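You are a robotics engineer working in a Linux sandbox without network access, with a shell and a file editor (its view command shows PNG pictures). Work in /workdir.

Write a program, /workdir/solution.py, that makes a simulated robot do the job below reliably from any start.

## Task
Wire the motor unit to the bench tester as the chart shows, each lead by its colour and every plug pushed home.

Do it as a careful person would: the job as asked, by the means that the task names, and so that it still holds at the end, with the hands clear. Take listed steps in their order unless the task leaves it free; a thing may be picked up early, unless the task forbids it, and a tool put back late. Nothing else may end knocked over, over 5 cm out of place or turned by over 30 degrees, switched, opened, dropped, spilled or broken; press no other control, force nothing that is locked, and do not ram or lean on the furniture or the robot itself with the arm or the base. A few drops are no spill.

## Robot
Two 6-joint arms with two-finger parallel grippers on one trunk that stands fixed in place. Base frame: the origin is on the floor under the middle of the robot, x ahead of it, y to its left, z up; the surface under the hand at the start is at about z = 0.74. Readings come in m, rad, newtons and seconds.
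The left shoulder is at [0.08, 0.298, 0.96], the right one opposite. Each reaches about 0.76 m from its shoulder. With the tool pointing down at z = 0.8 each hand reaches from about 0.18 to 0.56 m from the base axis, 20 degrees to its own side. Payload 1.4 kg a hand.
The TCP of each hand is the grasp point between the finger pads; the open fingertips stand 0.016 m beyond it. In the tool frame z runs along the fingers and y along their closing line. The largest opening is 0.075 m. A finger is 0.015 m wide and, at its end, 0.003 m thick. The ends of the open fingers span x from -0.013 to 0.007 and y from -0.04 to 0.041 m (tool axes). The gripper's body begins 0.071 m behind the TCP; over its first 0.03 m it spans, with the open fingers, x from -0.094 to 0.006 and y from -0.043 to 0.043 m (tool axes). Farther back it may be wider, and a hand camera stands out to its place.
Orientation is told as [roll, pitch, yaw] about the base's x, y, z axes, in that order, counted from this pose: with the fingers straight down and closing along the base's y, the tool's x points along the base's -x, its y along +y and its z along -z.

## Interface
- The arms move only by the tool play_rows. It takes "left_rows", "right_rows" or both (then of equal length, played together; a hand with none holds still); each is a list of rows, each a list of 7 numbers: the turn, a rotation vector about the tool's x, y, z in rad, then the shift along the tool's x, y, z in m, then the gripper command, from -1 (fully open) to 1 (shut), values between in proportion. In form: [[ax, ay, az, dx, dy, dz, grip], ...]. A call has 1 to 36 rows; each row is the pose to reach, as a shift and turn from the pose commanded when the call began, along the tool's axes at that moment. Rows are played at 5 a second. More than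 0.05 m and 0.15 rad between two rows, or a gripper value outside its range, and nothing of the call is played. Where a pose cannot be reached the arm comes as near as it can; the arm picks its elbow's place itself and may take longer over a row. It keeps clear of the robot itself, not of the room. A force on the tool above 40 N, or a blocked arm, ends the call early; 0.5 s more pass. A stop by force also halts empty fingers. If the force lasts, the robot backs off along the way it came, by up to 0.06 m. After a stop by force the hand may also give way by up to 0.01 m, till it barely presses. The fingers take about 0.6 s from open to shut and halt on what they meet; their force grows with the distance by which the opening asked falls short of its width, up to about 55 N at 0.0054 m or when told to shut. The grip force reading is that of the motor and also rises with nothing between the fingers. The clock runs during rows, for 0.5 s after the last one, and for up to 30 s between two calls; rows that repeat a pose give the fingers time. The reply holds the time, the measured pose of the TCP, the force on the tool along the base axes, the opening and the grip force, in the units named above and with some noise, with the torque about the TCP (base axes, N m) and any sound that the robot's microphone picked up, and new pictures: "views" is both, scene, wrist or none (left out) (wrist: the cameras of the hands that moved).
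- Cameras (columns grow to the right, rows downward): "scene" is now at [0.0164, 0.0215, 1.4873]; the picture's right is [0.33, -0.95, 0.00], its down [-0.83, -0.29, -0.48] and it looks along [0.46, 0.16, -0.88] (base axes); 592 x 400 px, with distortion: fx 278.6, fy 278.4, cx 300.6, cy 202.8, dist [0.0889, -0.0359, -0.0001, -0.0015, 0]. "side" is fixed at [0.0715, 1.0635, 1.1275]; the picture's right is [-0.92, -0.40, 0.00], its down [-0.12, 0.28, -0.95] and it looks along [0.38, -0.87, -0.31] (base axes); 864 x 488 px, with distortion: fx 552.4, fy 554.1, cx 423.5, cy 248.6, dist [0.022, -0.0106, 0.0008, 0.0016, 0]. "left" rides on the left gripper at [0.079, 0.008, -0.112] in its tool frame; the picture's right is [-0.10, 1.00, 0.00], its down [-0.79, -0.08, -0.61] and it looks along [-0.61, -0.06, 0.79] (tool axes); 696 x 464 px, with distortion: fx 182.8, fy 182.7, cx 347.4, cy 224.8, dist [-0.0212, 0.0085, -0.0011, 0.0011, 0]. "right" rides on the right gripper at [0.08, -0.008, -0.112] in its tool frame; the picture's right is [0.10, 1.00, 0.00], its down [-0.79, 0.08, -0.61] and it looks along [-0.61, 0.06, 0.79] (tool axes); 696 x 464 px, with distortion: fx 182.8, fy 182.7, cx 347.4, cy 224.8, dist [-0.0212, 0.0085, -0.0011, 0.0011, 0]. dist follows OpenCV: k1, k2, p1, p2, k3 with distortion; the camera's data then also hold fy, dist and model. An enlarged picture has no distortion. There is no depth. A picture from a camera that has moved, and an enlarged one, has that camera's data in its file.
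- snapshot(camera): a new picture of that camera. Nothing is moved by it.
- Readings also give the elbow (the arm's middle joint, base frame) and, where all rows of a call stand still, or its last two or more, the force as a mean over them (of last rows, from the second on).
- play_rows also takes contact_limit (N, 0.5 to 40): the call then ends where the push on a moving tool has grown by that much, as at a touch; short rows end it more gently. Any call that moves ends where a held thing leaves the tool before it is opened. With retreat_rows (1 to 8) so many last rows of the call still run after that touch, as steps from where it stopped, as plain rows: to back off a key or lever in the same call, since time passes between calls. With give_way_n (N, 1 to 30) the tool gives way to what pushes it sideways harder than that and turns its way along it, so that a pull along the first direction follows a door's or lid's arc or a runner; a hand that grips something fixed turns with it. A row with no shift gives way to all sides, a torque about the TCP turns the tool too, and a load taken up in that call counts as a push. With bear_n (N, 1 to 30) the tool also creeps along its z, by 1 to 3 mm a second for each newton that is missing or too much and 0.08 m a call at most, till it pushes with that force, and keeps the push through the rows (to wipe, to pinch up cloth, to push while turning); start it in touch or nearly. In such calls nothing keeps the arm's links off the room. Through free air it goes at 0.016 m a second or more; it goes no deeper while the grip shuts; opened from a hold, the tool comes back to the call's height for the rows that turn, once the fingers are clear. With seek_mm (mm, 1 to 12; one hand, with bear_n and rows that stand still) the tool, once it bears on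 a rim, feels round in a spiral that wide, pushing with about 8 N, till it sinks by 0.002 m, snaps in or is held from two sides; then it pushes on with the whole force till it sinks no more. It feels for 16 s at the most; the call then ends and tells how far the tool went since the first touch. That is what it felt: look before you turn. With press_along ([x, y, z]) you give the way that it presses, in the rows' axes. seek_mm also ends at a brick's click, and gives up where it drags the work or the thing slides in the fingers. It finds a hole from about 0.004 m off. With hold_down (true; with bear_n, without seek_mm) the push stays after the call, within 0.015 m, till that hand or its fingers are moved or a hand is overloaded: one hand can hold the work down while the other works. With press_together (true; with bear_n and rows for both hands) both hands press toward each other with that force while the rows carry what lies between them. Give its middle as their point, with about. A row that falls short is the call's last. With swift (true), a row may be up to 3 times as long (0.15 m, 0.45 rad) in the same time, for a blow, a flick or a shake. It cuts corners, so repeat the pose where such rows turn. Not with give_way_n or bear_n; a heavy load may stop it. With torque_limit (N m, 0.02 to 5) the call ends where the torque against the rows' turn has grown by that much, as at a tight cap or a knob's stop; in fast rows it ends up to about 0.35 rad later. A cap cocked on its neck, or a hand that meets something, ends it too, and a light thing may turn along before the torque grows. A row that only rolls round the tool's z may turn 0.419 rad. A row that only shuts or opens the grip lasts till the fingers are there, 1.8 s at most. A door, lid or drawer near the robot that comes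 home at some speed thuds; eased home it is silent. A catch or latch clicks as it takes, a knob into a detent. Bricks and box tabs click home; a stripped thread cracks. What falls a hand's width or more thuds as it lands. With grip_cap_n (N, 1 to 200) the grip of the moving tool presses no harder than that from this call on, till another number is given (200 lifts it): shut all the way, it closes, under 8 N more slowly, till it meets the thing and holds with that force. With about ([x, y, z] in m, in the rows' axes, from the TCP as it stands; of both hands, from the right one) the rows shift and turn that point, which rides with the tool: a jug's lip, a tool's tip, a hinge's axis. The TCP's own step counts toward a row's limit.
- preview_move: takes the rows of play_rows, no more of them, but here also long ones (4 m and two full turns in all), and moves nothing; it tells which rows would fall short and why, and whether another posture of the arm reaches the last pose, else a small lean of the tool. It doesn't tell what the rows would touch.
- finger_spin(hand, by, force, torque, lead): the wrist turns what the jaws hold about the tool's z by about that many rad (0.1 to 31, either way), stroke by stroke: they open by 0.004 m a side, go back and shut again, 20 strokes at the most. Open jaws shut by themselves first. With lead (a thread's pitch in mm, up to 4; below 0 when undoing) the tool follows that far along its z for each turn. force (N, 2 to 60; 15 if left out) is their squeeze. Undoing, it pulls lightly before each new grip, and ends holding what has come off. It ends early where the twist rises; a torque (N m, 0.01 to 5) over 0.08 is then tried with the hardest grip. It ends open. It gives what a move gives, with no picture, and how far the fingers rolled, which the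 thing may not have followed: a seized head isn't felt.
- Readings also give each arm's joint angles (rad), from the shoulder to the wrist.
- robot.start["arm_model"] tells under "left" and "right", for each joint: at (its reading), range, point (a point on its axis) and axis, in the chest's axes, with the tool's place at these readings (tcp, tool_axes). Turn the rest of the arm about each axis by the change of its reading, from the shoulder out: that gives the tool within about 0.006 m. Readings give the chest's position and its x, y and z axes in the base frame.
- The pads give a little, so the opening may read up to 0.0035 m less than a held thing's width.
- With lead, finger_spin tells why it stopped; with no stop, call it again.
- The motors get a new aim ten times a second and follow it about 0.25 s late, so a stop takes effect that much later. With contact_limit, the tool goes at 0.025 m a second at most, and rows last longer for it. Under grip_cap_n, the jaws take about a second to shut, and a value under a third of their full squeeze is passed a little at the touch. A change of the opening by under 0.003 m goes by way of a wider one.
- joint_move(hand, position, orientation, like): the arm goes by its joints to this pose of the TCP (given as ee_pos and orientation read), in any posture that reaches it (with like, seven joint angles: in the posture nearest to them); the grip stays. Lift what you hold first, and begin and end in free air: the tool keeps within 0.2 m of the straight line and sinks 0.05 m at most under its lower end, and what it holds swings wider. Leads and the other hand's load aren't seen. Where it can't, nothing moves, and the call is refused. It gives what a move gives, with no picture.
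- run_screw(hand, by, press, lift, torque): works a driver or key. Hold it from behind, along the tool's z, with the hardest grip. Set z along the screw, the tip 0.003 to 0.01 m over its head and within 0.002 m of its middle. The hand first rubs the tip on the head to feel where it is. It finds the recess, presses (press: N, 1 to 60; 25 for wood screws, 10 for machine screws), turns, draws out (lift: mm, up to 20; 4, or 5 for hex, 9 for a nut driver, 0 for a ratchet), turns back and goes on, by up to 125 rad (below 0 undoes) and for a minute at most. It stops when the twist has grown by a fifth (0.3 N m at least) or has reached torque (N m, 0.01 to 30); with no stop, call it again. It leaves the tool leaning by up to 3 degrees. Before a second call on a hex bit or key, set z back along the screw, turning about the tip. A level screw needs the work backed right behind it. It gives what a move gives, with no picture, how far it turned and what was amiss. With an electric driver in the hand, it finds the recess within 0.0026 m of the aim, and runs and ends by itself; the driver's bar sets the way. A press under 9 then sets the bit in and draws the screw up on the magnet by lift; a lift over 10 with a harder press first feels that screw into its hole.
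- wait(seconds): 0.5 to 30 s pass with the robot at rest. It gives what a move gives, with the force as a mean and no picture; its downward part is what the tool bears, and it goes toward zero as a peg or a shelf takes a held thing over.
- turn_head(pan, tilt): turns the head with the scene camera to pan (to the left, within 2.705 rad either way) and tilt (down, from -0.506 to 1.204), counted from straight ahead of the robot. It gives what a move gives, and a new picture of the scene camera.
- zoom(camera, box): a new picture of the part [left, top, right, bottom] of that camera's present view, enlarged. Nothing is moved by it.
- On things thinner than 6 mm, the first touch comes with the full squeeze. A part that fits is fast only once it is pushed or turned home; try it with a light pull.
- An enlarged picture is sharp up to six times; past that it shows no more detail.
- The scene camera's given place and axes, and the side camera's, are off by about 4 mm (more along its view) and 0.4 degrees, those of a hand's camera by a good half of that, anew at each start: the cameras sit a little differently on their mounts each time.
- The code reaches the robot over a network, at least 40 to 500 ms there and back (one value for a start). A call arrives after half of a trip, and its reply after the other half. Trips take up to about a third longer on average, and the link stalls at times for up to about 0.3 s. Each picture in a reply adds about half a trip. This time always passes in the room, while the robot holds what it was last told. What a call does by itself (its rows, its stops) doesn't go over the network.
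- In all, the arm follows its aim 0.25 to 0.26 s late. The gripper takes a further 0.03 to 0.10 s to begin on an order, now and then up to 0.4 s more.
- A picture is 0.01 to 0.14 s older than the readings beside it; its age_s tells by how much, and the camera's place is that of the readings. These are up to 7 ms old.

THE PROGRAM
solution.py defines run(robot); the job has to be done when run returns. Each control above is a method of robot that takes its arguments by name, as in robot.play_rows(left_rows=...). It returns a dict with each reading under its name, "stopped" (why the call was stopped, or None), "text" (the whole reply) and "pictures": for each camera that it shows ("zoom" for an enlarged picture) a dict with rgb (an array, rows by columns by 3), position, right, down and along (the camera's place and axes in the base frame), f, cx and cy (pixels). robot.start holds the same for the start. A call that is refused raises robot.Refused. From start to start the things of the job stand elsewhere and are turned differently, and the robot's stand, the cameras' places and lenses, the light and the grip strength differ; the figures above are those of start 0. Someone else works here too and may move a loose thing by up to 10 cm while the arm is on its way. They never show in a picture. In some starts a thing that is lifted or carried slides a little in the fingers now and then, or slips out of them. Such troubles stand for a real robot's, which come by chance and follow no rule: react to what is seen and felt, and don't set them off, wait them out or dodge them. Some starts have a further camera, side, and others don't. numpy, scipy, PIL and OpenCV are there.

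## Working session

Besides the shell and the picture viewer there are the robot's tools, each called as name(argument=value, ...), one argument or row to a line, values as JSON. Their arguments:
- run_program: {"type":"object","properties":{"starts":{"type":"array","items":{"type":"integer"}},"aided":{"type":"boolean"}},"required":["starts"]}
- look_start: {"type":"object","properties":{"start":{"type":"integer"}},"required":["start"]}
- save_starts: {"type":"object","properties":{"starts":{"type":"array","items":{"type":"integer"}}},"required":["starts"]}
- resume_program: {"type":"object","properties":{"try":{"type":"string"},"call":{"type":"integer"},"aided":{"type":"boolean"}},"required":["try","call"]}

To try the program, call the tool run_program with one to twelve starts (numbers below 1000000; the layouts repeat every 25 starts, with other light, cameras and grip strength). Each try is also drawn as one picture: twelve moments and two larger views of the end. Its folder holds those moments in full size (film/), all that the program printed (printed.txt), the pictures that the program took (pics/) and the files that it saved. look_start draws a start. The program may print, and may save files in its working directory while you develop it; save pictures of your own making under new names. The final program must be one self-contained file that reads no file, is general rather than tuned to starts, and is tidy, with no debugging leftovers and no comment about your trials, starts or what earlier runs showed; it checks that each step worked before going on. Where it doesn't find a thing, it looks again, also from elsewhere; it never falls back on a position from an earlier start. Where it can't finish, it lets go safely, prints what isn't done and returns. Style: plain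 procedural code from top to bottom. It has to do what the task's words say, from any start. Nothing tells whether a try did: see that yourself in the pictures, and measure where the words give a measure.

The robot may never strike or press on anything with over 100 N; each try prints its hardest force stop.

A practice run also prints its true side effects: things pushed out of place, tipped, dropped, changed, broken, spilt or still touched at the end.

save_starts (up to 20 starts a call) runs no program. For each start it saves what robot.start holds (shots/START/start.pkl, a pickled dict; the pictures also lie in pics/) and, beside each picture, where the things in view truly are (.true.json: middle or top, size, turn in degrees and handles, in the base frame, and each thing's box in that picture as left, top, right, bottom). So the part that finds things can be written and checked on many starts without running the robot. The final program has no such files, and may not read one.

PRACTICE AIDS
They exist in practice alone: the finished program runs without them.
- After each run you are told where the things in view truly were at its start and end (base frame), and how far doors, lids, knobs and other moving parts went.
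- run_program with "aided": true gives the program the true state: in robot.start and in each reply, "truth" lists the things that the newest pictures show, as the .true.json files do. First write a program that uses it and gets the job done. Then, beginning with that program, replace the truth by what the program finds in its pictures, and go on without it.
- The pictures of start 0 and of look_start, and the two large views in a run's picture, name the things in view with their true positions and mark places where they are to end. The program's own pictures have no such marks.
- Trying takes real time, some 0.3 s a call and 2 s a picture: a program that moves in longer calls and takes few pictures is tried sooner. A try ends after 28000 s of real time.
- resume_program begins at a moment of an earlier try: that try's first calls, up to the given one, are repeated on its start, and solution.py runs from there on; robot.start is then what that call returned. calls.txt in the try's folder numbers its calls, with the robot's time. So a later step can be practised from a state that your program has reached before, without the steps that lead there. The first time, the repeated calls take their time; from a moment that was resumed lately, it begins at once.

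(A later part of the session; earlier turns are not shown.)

```bash
cd /workdir; ls; ls src; wc -l src/*.py; diff -r src src_v6; ls runs | tail -20
```

```text
__pycache__
build.sh
dev.py
ed.py
ex1.py
ex2.py
ex3.py
ex4.py
ex5.py
ex6.py
ex7.py
ex8.py
ex9.py
exc.py
exh.py
final_v5.py
final_v6.py
ident.py
kin.py
lib0.py
meas.py
mkresume.py
mkresume2.py
mont.py
pics
probe1.py
reach.py
reach2.py
reach3.py
resume.py
resume_run.py
runs
shots
solution.py
src
src_v1
src_v2
src_v3
src_v4
src_v5
src_v6
start0
summ.py
t1.py
t10.py
t11.py
t12.py
t13.py
t14.py
t15.py
t16.py
t17.py
t18.py
t19.py
t2.py
t20.py
t21.py
t3.py
t4.py
t5.py
t6.py
t7.py
t8.py
t9.py
t_axis.py
t_nose.py
t_slit.py
tmp
ty.py
vis0.py
vis1.py
vis2.py
a_head.py
b_plug.py
c_face.py
d_move.py
e_survey.py
f_task.py
z_dbg.py
  198 src/a_head.py
  156 src/b_plug.py
  143 src/c_face.py
  160 src/d_move.py
  117 src/e_survey.py
  501 src/f_task.py
   17 src/z_dbg.py
 1292 total
diff -r src/e_survey.py src_v6/e_survey.py
55c55
<                                 'state': 'out', 'held': None, 'tries': 0, 'failed': [], 'face_off': np.zeros(3),
---
>                                 'state': 'out', 'held': None, 'tries': 0, 'failed': [],
diff -r src/f_task.py src_v6/f_task.py
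291c291
<     face = box['by_hand'][hand] = face[0] + face[1] @ job['face_off'], face[1]
---
>     box['by_hand'][hand] = face
362,370c362,364
<     if 'snap' in bot['heard']:
<         return True
<     travel(bot, hand, [pushing(-0.012)], 0.005)
<     if tip is not None and tip[0] < PIN_LENGTH and np.linalg.norm(tip[1:]) > 0.0012:
<         # The pin stood on the rim: the face lies about that deep, and the hole rather to the other side.
<         lesson = np.append(0.7 * tip[0], -0.001 * unit(tip[1:]))
<         job['face_off'] = np.clip(job['face_off'] + lesson, [0, -0.0015, -0.0015], [0.006, 0.0015, 0.0015])
<         if DEBUG: print('    lesson', (job['face_off'] * 1000).round(1))
<     return False
---
>     if 'snap' not in bot['heard']:
>         travel(bot, hand, [pushing(-0.012)], 0.005)
>     return 'snap' in bot['heard']
040_start3016
040_start3017
040_start3018
041_start5009
041_start5010
041_start5011
041_start5012
041_start5013
041_start5014
041_start5015
041_start5019
041_start5020
041_start5021
041_start5022
041_start5023
042_start5014
042_start5019
042_start5021
043_start5021
044_start5021
```

```bash
cd /workdir; cat src/f_task.py
```

```text
# ---------------------------------------------------------------- taking a plug

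def block_distance(points, low, high):
    return np.linalg.norm(np.maximum(np.maximum(low - points, points - high), 0), axis=1).min()


def box_distance(box, points, face=None):
    origin, axes = face or box['face']
    return block_distance((points - origin) @ axes, np.array([0, -BOX_HALF_WIDTH, -0.1]),
                          np.array([BOX_DEPTH, BOX_HALF_WIDTH, TABLE_Z + box['height'] - SOCKET_Z]))


def clearance(bot, place, axes, lead=0.04):
    """How far a hand at that pose stays from the boxes, and from that length of the leads that are in."""
    points = place + HAND_POINTS @ axes.T
    gaps = [box_distance(box, points) for box in bot['boxes'].values()]
    for job in bot['jobs']:
        if job['state'] != 'out':
            face = job['box']['face']
            gaps.append(block_distance((points - socket_place(face, job['socket'])) @ face[1],
                                       np.array([-lead, -0.008, -0.008]), np.array([0, 0.008, 0.008])))
    return min(gaps)


def grasp_pose(plug, grasp, above=0.0):
    """The hand's pose with the fingertips beside the plug or its cable, just clear of the table."""
    (centre, axis), (twist, tilt, lean, along, aside) = plug, grasp
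    yaw, tilt = heading(axis) + twist, tilt + np.clip(np.arcsin(axis[2]), -0.5, 0.07) * np.cos(twist)
    rise = FINGER_REACH * np.cos(tilt) + max(0.006 * np.sin(tilt), -0.012 * np.sin(tilt)) - PLUG_RADIUS + 0.0007
    back, leant = FINGER_REACH * np.sin(tilt) + 0.27 * tilt * above, turn(lean * direction(yaw))
    place = centre + turn(heading(axis) * UP) @ [along, aside, above] - back * direction(yaw)
    return place + (rise + 0.008 * abs(lean)) * leant @ UP, leant @ tool_axes(0, -tilt, yaw)


def barrel_grasps(pic, plug, turns):
    """Grasps on the barrel. Beside another lead they are set off, so that a finger comes down between the two."""
    left = frame_along(plug[1])[:, 1]
    aside = min((0.0, 0.008, -0.008), key=lambda off: clutter(pic, (plug[0] + off * left, plug[1])) + 3 * abs(off))
    return [(*each, 0.001, aside) for each in turns]


def clear_grasps(bot, plug, grasps):
    """The grasps that don't point backward and keep the hand off the boxes, those with room to spare first."""
    grasps = [grasp for grasp in grasps if np.cos(heading(plug[1]) + grasp[0]) > -0.6]
    gaps = [min(clearance(bot, *grasp_pose(plug, grasp, above)) for above in (0.0, 0.03, 0.06)) for grasp in grasps]
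    if DEBUG and min(gaps, default=1) < 0.015: print('  gaps', np.sort(np.array(gaps) * 1000).round()[::-1][:12])
    return [grasp for gap, grasp in sorted(zip(gaps, grasps), key=lambda each: each[0] < 0.012) if gap > 0.006]


def can_reach(bot, hand, plug, grasp):
    """Whether the hand can go down to the plug in that grasp, with some turn and shift to spare."""
    way = [grasp_pose(plug, grasp, OVER_BOXES)]
    for twist, outward in product((0.05, -0.05), (0.006, -0.006)):
        moved = plug[0] + outward * direction(heading(plug[0] - [0, 0.3 * SIDE[hand], 0])), turn(twist * UP) @ plug[1]
        way += [steer(bot, hand, *grasp_pose(moved, grasp, above)) for above in (0.075, 0.0, 0.075)]
    return in_reach(bot, hand, way)


def hover(bot, hand, colour, plug, grasp):
    """Bring the open hand over the plug or stretch of cable. Gives it as the hand camera sees it, or None."""
    bot['grip'][hand], high = OPEN, grasp_pose(plug, grasp, OVER_BOXES)
    travel(bot, hand, [high], 0.04)
    if np.linalg.norm(pose(bot, hand)[0] - high[0]) > 0.07 or not travel(bot, hand, [grasp_pose(plug, grasp, 0.075)]):
        return None
    pic = look(bot, hand, plug[0], 0.2)
    if grasp in CABLE_GRASPS:
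        stretches = [(centre, plug[1]) for centre, _ in lying_cable(pic, colour, plug[0], 0.04)]
        if DEBUG: print('  hover cable', [((each[0] - plug[0]) * 1000).round()[:2] for each in stretches])
        return min(stretches, key=lambda each: np.linalg.norm(each[0] - plug[0]), default=None)
    # The wrist's unknown bend makes the bench seem higher or lower, and a bent cable can hold the plug nose down.
    for height in plug[0][2] + np.array([0, 0.015, -0.015, 0.03]):
        rise = (height - TABLE_Z - PLUG_RADIUS) * UP
        for centre, axis in lying_plugs(dict(pic, position=pic['position'] - rise), colour, 0.012, [0.0, -0.35]):
            if DEBUG: print('  hover', ((centre + rise - plug[0]) * 1000).round(1), round(height - plug[0][2], 3))
            if np.linalg.norm(centre + rise - plug[0]) < 0.05 and np.cos(heading(axis) - heading(plug[1])) > 0.94:
                return centre + rise, axis
    if DEBUG: print('  hover []')
    return None


def approach(bot, hand, colour, plug, grasps):
    """Hover in the first grasp that is in reach of the plug, also where the hand camera then sees it.
    Gives that grasp, None if there is none, and what hover gives."""
    for grasp in clear_grasps(bot, plug, grasps):
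        if can_reach(bot, hand, plug, grasp):
            if DEBUG: print('  grasp is', hand, np.round(grasp, 3))
            plug = hover(bot, hand, colour, plug, grasp)
            if plug is None or can_reach(bot, hand, plug, grasp):
                return grasp, plug
    return None, None


def holds_cable(bot, hand, colour):
    """Whether the shut fingers have a cable between them, and none of another colour."""
    place, axes = pose(bot, hand)
    slit = place + np.linspace(FINGERTIP[0], [0.0055, 0, -0.025], 60) @ axes.T
    pic = with_others(look(bot, hand, slit[20], 0.08), colour)
    wrong = sample(cv2.dilate(pic['others'], np.ones((1, 15))), project(pic, slit[None])).sum()
    if DEBUG: print('  pinch', bot['now'][hand + '_force'], wrong)
    return 0.001 < bot['now'][hand + '_grip_width'] < 0.01 and wrong < 4


def take_hold(bot, hand, colour, plug, grasp):
    """From the hover, bring the fingers round the barrel or its tail by the hand camera and shut them.
    Gives the plug's centre and axis in the tool's frame, or None if it isn't held."""
    if not travel(bot, hand, [steer(bot, hand, *grasp_pose(plug, grasp, 0.022))], 0.005, contact_limit=18):
        return None
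    pic = look(bot, hand, plug[0], 0.08)
    error, free_force = fingertips_off(bot, hand, pic), bot['now'][hand + '_force'][2]
    bot['mount_error'][hand] += error @ pose(bot, hand)[1]
    if DEBUG: print('  tips', (error * 1000).round(1), (bot['mount_error'][hand] * 1000).round(1), 'aside' * (grasp[4] != 0))
    pic, plug = dict(pic, position=pic['position'] - error), (plug[0] - error, plug[1])
    stopped, leeway = False, np.array([0, grasp[4] / 2, 0])
    for heights in ((0.018, 0.0), (0.0,), (0.0,), ()):
        *seen, fit = refit_plug(pic, colour, *plug, [0.005, 0.005, 0.005, 0.15, 0.06])
        centre, axis = plug = seen if fit > 0.35 else plug
        place, axes = pose(bot, hand)
        off = np.abs((grasp_pose(plug, grasp)[0] - place) @ frame_along(axis) - leeway) - np.abs(leeway)
        touching = stopped or bot['now'][hand + '_force'][2] > free_force + 4
        if DEBUG: print('  grasp', ((grasp_pose(plug, grasp)[0] - place) @ frame_along(axis) * 1000).round(1), np.degrees([heading(axis), np.arcsin(axis[2])]).round(1), 'fit', round(fit, 2), 'F', bot['now'][hand + '_force'])
        if fit <= 0.35 or touching or not heights or np.all(off < [0.004, 0.004, 0.0015]):
            break
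        way_down = [steer(bot, hand, *grasp_pose(plug, grasp, above)) for above in heights]
        stopped = not travel(bot, hand, way_down, 0.003, contact_limit=14)
        pic = look(bot, hand, plug[0], 0.08)
    if np.any(off > [0.008, 0.007, 0.005]):
        return None
    set_grip(bot, hand, SHUT)
    # The pads bring the plug into the plane between them.
    held = {'hand': hand, 'centre': (centre - place) @ axes * [1, 0, 1], 'axis': unit(axis @ axes * [1, 0, 1])}
    is_held = holds_cable(bot, hand, colour) if grasp in TAIL_GRASPS else holds_barrel(bot, hand)
    return held if is_held else None


def pinch_cable(bot, hand, colour, stretch, grasp):
    """From the hover, set the fingertips on the table on both sides of the cable and shut them.
    Gives the hold as take_hold does, or None."""
    for above in (0.022, 0.012):
        travel(bot, hand, [steer(bot, hand, *grasp_pose(stretch, grasp, above))], 0.005, contact_limit=18)
    rows = [[0.0] * 6 + [OPEN]] * 10 + [[0.0] * 6 + [SHUT]] * 5
    order(bot, 'play_rows', **{hand + '_rows': rows}, bear_n=3, press_along=(-UP @ pose(bot, hand)[1]).tolist())
    bot['aim'][hand], bot['grip'][hand] = pose(bot, hand), SHUT
    return {'hand': hand} if holds_cable(bot, hand, colour) else None


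def let_go(bot, hand):
    set_grip(bot, hand, EASED)
    travel(bot, hand, [raised(bot, hand, 0.03)], 0.01)


def way_to_lay(bot, held, place, axes):
    """The poses that lift the held plug clear and lay it on the table with the hand at that pose.
    One that hangs by its cable touches down first, and the cable is laid out behind it."""
    (now, now_axes), ahead = bot['aim'][held['hand']], axes @ held['centre'] * [1, 1, 0]
    high = max(now[2], place[2] + 0.045 + np.linalg.norm(ahead))
    return [(np.append(now[:2], high), now_axes), (np.append((place + ahead)[:2], high), axes),
            (place + 0.3 * ahead + 0.04 * UP, axes), (place + 0.003 * UP, axes)]


def put_down(bot, hand, way):
    travel(bot, hand, way[:-1])
    travel(bot, hand, way[-1:], 0.005, contact_limit=12)
    let_go(bot, hand)


def free_spots(bot, job, pic):
    """Places for a plug in front of its box, best first: bare, and with little slack in the cable."""
    side, face, other = SIDE[job['hand']], job['box']['face'], other_end(bot, job)
    anchor = other['near'] if other['held'] else socket_place(other['box']['face'], other['socket'])
    tied = other['held'] or other['state'] != 'out'

    def cost(spot):
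        span = np.linalg.norm(spot[0] - anchor)
        cramped = clearance(bot, *grasp_pose(spot, SQUARE_GRASP)) < 0.02
        return (3 * clutter(pic, spot) + cramped + bool(tied and span > LEAD_SPAN) - 0.5 * span
                + 0.5 * abs(face[0][0] - 0.1 - spot[0][0]))

    return sorted([(np.array([face[0][0] - x, face[0][1] + y * side, TABLE_Z + PLUG_RADIUS]), direction(yaw * side))
                   for x in np.arange(0.06, 0.16, 0.015) for y in np.arange(-0.1, 0.2, 0.015)
                   for yaw in (0.7, 1.0)], key=cost)


def ways_to_lift(job, plug, pic, failures):
    """The ways to lift a plug as (hand, purpose, target, grasps), best first: ready for its socket,
    or else just so that it can be moved, by its barrel or by the tail behind that."""
    ways = [(job['hand'], 'plug in', plug, barrel_grasps(pic, plug, PLUGGING_TURNS))] if failures < 2 else []
    for hand in sorted(SIDE, key=lambda hand: hand != job['hand']):
        for turns in (MOVING_TURNS, LEANING_TURNS) if failures < 3 else ():
            ways.append((hand, 'move', plug, barrel_grasps(pic, plug, turns)))
        ways += [(hand, 'move', plug, TAIL_GRASPS)] if failures < 4 else []
    return ways


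def ways_to_pull(bot, job, plug):
    """Like ways_to_lift, for the stretches of its cable that lie clear of all else, the nearest first."""
    pic = with_others(look(bot, 'scene', (plug[0] + between_boxes(bot) - [0.1, 0, 0]) / 2, 0.65), job['colour'])
    stretches = [each for each in lying_cable(pic, job['colour'], plug[0], 0.4)
                 if np.linalg.norm(each[0] - plug[0]) > 0.05 and clutter(pic, each) < 0.005
                 and all(box_distance(box, each[0][None]) > 0.06 for box in bot['boxes'].values())]
    for stretch in sorted(stretches, key=lambda each: np.linalg.norm(each[0] - plug[0]))[::2]:
        for hand in sorted(SIDE, key=lambda hand: SIDE[hand] * (plug[0] - 2 * stretch[0])[1]):
            yield hand, 'pull', stretch, CABLE_GRASPS


def pick_up(bot, job, plug, pic):
    """Make one try for the plug, in the best way that can be done and hasn't failed at this place."""
    failed = [way for place, way in job['failed'] if np.linalg.norm(place - plug[0]) < 0.01]
    busy = [each['held']['hand'] for each in bot['jobs'] if each['held']]
    lifts, pulls = ways_to_lift(job, plug, pic, len(failed)), ways_to_pull(bot, job, plug)
    for hand, purpose, target, grasps in chain(pulls, lifts) if is_covered(pic, plug) else chain(lifts, pulls):
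        if hand in busy:
            continue
        untried = [grasp for grasp in grasps if not any(
            np.allclose([*grasp, *target[0]], each, 0, [0.1] * 3 + [0.015] * 5) for each in failed)]
        if DEBUG: print('=== %.0f s' % bot['now']['time'], job['name'], job['colour'], 'try', job['tries'], {'plug in': '', 'move': 'None' + ' LEAN' * (grasps[0][2] != 0), 'pull': 'CABLE dist %.3f' % np.linalg.norm(target[0] - plug[0])}[purpose], hand, target[0])
        grasp, seen = approach(bot, hand, job['colour'], target, untried)
        if grasp is None:
            park(bot, hand)
            continue
        held = seen and (pinch_cable if purpose == 'pull' else take_hold)(bot, hand, job['colour'], seen, grasp)
        if DEBUG: print('  width', bot['now'][hand + '_grip_width'], bot['now'][hand + '_grip_force'], bot['now'][hand + '_force'], 'WRONG' * (not held))
        # A move that leaves the plug at this place has failed too.
        if not held or purpose != 'plug in':
            job['failed'].append((plug[0], [*grasp, *target[0]]))
        if held:
            job['held'] = dict(held, purpose=purpose, pic=pic)
        else:
            let_go(bot, hand)
            park(bot, hand)
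        return
    job['failed'] = []


def lay_clear(bot, job):
    """Lay a plug that is held in a makeshift way on the best free spot that the hand can reach."""
    hand, centre = job['held']['hand'], job['held']['centre']
    place, axes = bot['aim'][hand]
    now = heading(axes @ job['held']['axis'])
    for spot, part in product(free_spots(bot, job, job['held']['pic'])[::20], (1.0, 0.6, 0.0)):
        swing = np.clip((heading(spot[1]) - now + np.pi) % (2 * np.pi) - np.pi, -2, 2)
        turned = turn(part * swing * UP) @ axes
        goal = place + (spot[0] - job['near'] + (axes - turned) @ centre) * [1, 1, 0]
        way = way_to_lay(bot, job['held'], goal, turned)
        if in_reach(bot, hand, way):
            if DEBUG: print('  lay at', spot[0], np.degrees(heading(spot[1])).round(), part)
            put_down(bot, hand, way)
            job.update(near=spot[0], failed=[])
            return
    let_go(bot, hand)


def pull_out(bot, job):
    """Draw a plug over the table by its cable, if possible past the place where the hand found room,
    and wide of the cables that hang from the sockets."""
    hand = job['held']['hand']
    place, axes = bot['aim'][hand]
    away = (place - job['near']) * [1, 1, 0]
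    for lead, part, swing in product((0.16, 0.04), (1.0, 0.7, 0.5, 0.35), (0.3, 0.0, 0.6, 0.9, -0.4, -0.8)):
        move = part * turn(swing * np.sign(away[1]) * UP) @ (away + 0.06 * unit(away))
        way = [(place + share * move + 0.03 * UP, axes) for share in (0.0, 0.5, 0.75, 1.0)]
        on_table = (place + move)[0] > between_boxes(bot)[0] - 0.22
        if on_table and min(clearance(bot, *each, lead) for each in way[1:]) > 0.015 and in_reach(bot, hand, way):
            if DEBUG: print('  pull by', move, lead, part, swing)
            travel(bot, hand, way, 0.005, contact_limit=14)
            job['near'] = job['near'] + part * away
            break
    let_go(bot, hand)


# ---------------------------------------------------------------- plugging it in

def sight(bot, job, held):
    """Look at the held plug and its socket. Updates `held` and gives the pin's tip from the
    socket's mouth, in the face's axes; None if either isn't seen."""
    hand, box = job['hand'], job['box']
    if not holds_barrel(bot, hand):
        return None
    place, axes = pose(bot, hand)
    centre, axis = place + axes @ held['centre'], axes @ held['axis']
    for span in (0.125, 0.2):
        pic = look(bot, hand, centre + 0.004 * UP, span)
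        face = see_face(pic, box, box['by_hand'].get(hand, box['face']))
        if face:
            break
    centre, axis, fit = refit_plug(pic, job['colour'], centre, axis, [0.003, 0.003, 0.003, 0.03, 0.1], True)
    if DEBUG: print('      held', ((centre - place) @ axes * 1000).round(1), np.degrees(np.arcsin(axis @ axes))[:2].round(1), 'fit', round(fit, 2), 'F', bot['now'][hand + '_force'])
    if face is None or fit < 0.36:
        return None
    face = box['by_hand'][hand] = face[0] + face[1] @ job['face_off'], face[1]
    held.update(centre=(centre - place) @ axes, axis=axis @ axes)
    if DEBUG: print('    tip', ((centre + PIN_TIP * axis - socket_place(face, job['socket'])) @ face[1] * 1000).round(1), np.degrees(axis @ face[1])[1:].round(1))
    return (centre + PIN_TIP * axis - socket_place(face, job['socket'])) @ face[1]


def lined_up(job, held, axes, gap):
    """The hand's pose, turned least from `axes`, with the pin square to its socket and `gap` short of it."""
    face = job['box']['by_hand'].get(job['hand'], job['box']['face'])
    inward = face[1][:, 0]
    axes = turn(np.cross(axes @ held['axis'], inward)) @ axes
    return socket_place(face, job['socket']) - (gap + PIN_TIP) * inward - axes @ held['centre'], axes


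def sits_well(bot, job, held):
    """Whether the plug lies so in the fingers that it can go home without the hand meeting anything."""
    place, axes = lined_up(job, held, pose(bot, job['hand'])[1], -PIN_LENGTH)
    room = box_distance(job['box'], place + HAND_POINTS @ axes.T, job['box']['by_hand'][job['hand']])
    if DEBUG and room < 0.004: print('    room', room)
    return room > 0.001 and abs(np.arcsin(held['axis'][0]) + TILT) < 0.22 and np.linalg.norm(held['centre']) < 0.022


def line_up(bot, job, held):
    """Bring the pin's tip just short of the socket's mouth. Gives the tip as sight does, or None."""
    hand, last_gap = job['hand'], None
    for _ in range(8):
        tip = sight(bot, job, held)
        if tip is None or not sits_well(bot, job, held):
            return None
        aside = np.linalg.norm(tip[1:])
        if last_gap == 0.003 and tip[0] > -0.006 and aside < 0.0015:
            break
        last_gap = 0.003 if tip[0] > -0.02 and aside < 0.008 else 0.012
        place, axes = steer(bot, hand, *lined_up(job, held, pose(bot, hand)[1], last_gap))
        inward = job['box']['by_hand'][hand][1][:, 0]
        if aside < 0.003:
            place += 0.25 * job['box']['by_hand'][hand][1][:, 1:] @ tip[1:]
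        # Coming from behind each time leaves the joints' friction as it will be in the push.
        if not travel(bot, hand, [(place - 0.007 * inward, axes), (place, axes)], 0.005 if aside < 0.008 else 0.01):
            return None
    else:
        return sight(bot, job, held)
    return tip


def push_home(bot, job, held, tip):
    """Push the pin in, harder by stages, till it snaps home; True if it did, else the hand backs off."""
    hand = job['hand']
    inward, (start, axes) = job['box']['by_hand'][hand][1][:, 0], bot['aim'][hand]
    mouth, at_rest, bot['heard'] = start - tip[0] * inward, np.array(bot['now'][hand + '_force']), ''

    def pushing(depth, push=0 * UP):
        return leaning(bot, hand, (mouth + depth * inward, axes), push, held['centre'])

    moving = travel(bot, hand, [pushing(max(0.004, tip[0])), pushing(0.008, 5 * inward)], 0.002)
    push = 12 * inward
    for wanted in (None, 17, 20, 23):
        tip = sight(bot, job, held) if moving and 'snap' not in bot['heard'] else None
        if tip is None or tip[0] < 0.0035 or np.linalg.norm(tip[1:]) > 0.003:
            break
        if wanted:
            push = push + 0.8 * (wanted * inward + bot['now'][hand + '_force'] - at_rest)
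            if DEBUG: print('    push', push.round(1))
        moving = travel(bot, hand, [pushing(0.011, push)], 0.005)
    if DEBUG: print('    home' if bot['heard'] else '    MISS', bot['heard'], bot['now'][hand + '_force'])
    if moving and 'snap' in bot['heard']:
        # The snap comes a little short of the stop.
        more = np.clip((20 + (bot['now'][hand + '_force'] - at_rest) @ inward) / 4, 0, 2)
        travel(bot, hand, [leaning(bot, hand, bot['aim'][hand], more * inward, held['centre'])], 0.005)
        if DEBUG: print('    seated', round(more, 1), bot['now'][hand + '_force'])
    travel(bot, hand, [pushing(0.0105)], 0.007)
    if 'snap' in bot['heard']:
        return True
    travel(bot, hand, [pushing(-0.012)], 0.005)
    if tip is not None and tip[0] < PIN_LENGTH and np.linalg.norm(tip[1:]) > 0.0012:
        # The pin stood on the rim: the face lies about that deep, and the hole rather to the other side.
        lesson = np.append(0.7 * tip[0], -0.001 * unit(tip[1:]))
        job['face_off'] = np.clip(job['face_off'] + lesson, [0, -0.0015, -0.0015], [0.006, 0.0015, 0.0015])
        if DEBUG: print('    lesson', (job['face_off'] * 1000).round(1))
    return False


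def plug_in(bot, job):
    """Take the held plug to its socket and leave it there, or else back on the table."""
    hand, held, picked = job['hand'], job['held'], bot['aim'][job['hand']]
    inward = job['box']['face'][1][:, 0]
    place, axes = lined_up(job, held, tool_axes(0, -TILT, heading(inward)), 0.022 if job['box']['by_hand'] else 0.04)
    over = place + 0.03 * UP - 0.015 * inward
    lifted = np.append(picked[0][:2], over[2])
    lifted -= max(0.0, (lifted - over) @ inward) * inward * 0.5
    if DEBUG: print('=== %.0f s' % bot['now']['time'], job['name'], job['colour'], 'try', job['tries'], 'carry')
    if travel(bot, hand, [(picked[0] + 0.02 * UP, picked[1]), (lifted, picked[1]), (over, axes), (place, axes)]):
        for _ in range(4):
            tip = line_up(bot, job, held)
            if tip is None:
                break
            if push_home(bot, job, held, tip):
                job['state'] = 'home'
                break
    if job['state'] == 'out' and holds_barrel(bot, hand):
        place, axes = bot['aim'][hand]
        travel(bot, hand, [(place - 0.015 * inward, axes)])
        put_down(bot, hand, way_to_lay(bot, held, *picked))
    else:
        let_go(bot, hand)


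def deliver(bot, job):
    if job['held']['purpose'] == 'plug in':
        plug_in(bot, job)
    elif job['held']['purpose'] == 'move':
        lay_clear(bot, job)
    else:
        pull_out(bot, job)
    park(bot, job['held']['hand'])
    job['held'] = None


def push_again(bot, job):
    """Take hold of a plug that stands proud of its socket and push it home."""
    hand = job['hand']
    plug = hover(bot, hand, job['colour'], job['seen'], SQUARE_GRASP)
    held = plug and take_hold(bot, hand, job['colour'], plug, SQUARE_GRASP)
    if held:
        tip = sight(bot, job, held)
        for _ in range(3):
            if tip is None or push_home(bot, job, held, tip):
                break
            tip = line_up(bot, job, held)
    let_go(bot, hand)
    park(bot, hand)


# ---------------------------------------------------------------- the job

def take_next(bot, jobs, most_tries):
    """Take hold of the first of the jobs' plugs that lies free, or else of the least covered one.
    Gives its job, or None once no job is left that may still be tried."""
    while jobs := [job for job in jobs if job['state'] == 'out' and job['tries'] < most_tries]:
        found = []
        for job in jobs:
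            seen = find_plug(bot, job)
            if seen is None:
                job['tries'] += 4
                continue
            found.append((clutter(seen[1], seen[0]), job, *seen))
            if DEBUG: print('found', job['name'], job['colour'], seen[0][0], np.degrees(heading(seen[0][1])).round(), 'clutter', round(found[-1][0], 3))
            if found[-1][0] < 0.02:
                break
        if found:
            _, job, plug, pic = min(found, key=lambda each: each[0])
            job['tries'] += 1
            pick_up(bot, job, plug, pic)
            if job['held']:
                return job
    return None


def slack_given(job):
    """How far toward the lead's other end a held plug goes next."""
    way = (job['near'] - socket_place(job['box']['face'], job['socket']))[1] * SIDE[job['hand']]
    return way if job['held']['purpose'] == 'plug in' else -1.0


def wire_front_leads(bot):
    """The two leads nearest the bench's edge could slide off it, so one end is held while the
    other is moved. The end that gives the cable more slack goes first."""
    found = [job for job in bot['jobs'] if job['hand'] == 'left' and find_plug(bot, job)]
    for front in sorted(found, key=lambda job: job['near'][0])[:2]:
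        while ends := [job for job in (front, other_end(bot, front)) if job['held'] or take_next(bot, [job], 4)]:
            deliver(bot, max(ends, key=slack_given))


def wire(bot):
    """Do the job. Gives what is left undone, as a list of sentences."""
    if not find_boxes(bot):
        return ['nothing is wired: the sockets of the motor unit and the tester were not both found']
    chart = find_chart(bot)
    if chart is None:
        return ['nothing is wired: the chart could not be read']
    list_jobs(bot, *chart)
    wire_front_leads(bot)
    for most_tries in (4, 8, 12):
        for name in bot['boxes']:
            while job := take_next(bot, [job for job in bot['jobs'] if job['name'] == name], most_tries):
                deliver(bot, job)
        check_sockets(bot)
        proud = [job for job in bot['jobs'] if job['state'] == 'proud']
        for job in proud:
            push_again(bot, job)
        if proud:
            check_sockets(bot)
        if all(job['state'] == 'home' for job in bot['jobs']):
            break
    return [f"the {job['colour']} plug is not home in socket {job['socket'] + 1} from the left of the {job['name']}"
            for job in bot['jobs'] if job['state'] != 'home']


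def run(robot):
    bot = begin(robot)
    try:
        for hand in SIDE:
            park(bot, hand)
        undone = wire(bot)
    except robot.Refused as refusal:
        undone = [f'the wiring is unfinished: the robot refused a call ({refusal})']
        for hand in SIDE:
            if not bot['parked'][hand]:
                let_go(bot, hand)
                park(bot, hand)
    print('\n'.join('Not done: ' + line for line in undone) or 'All four leads are wired as the chart shows.')
```

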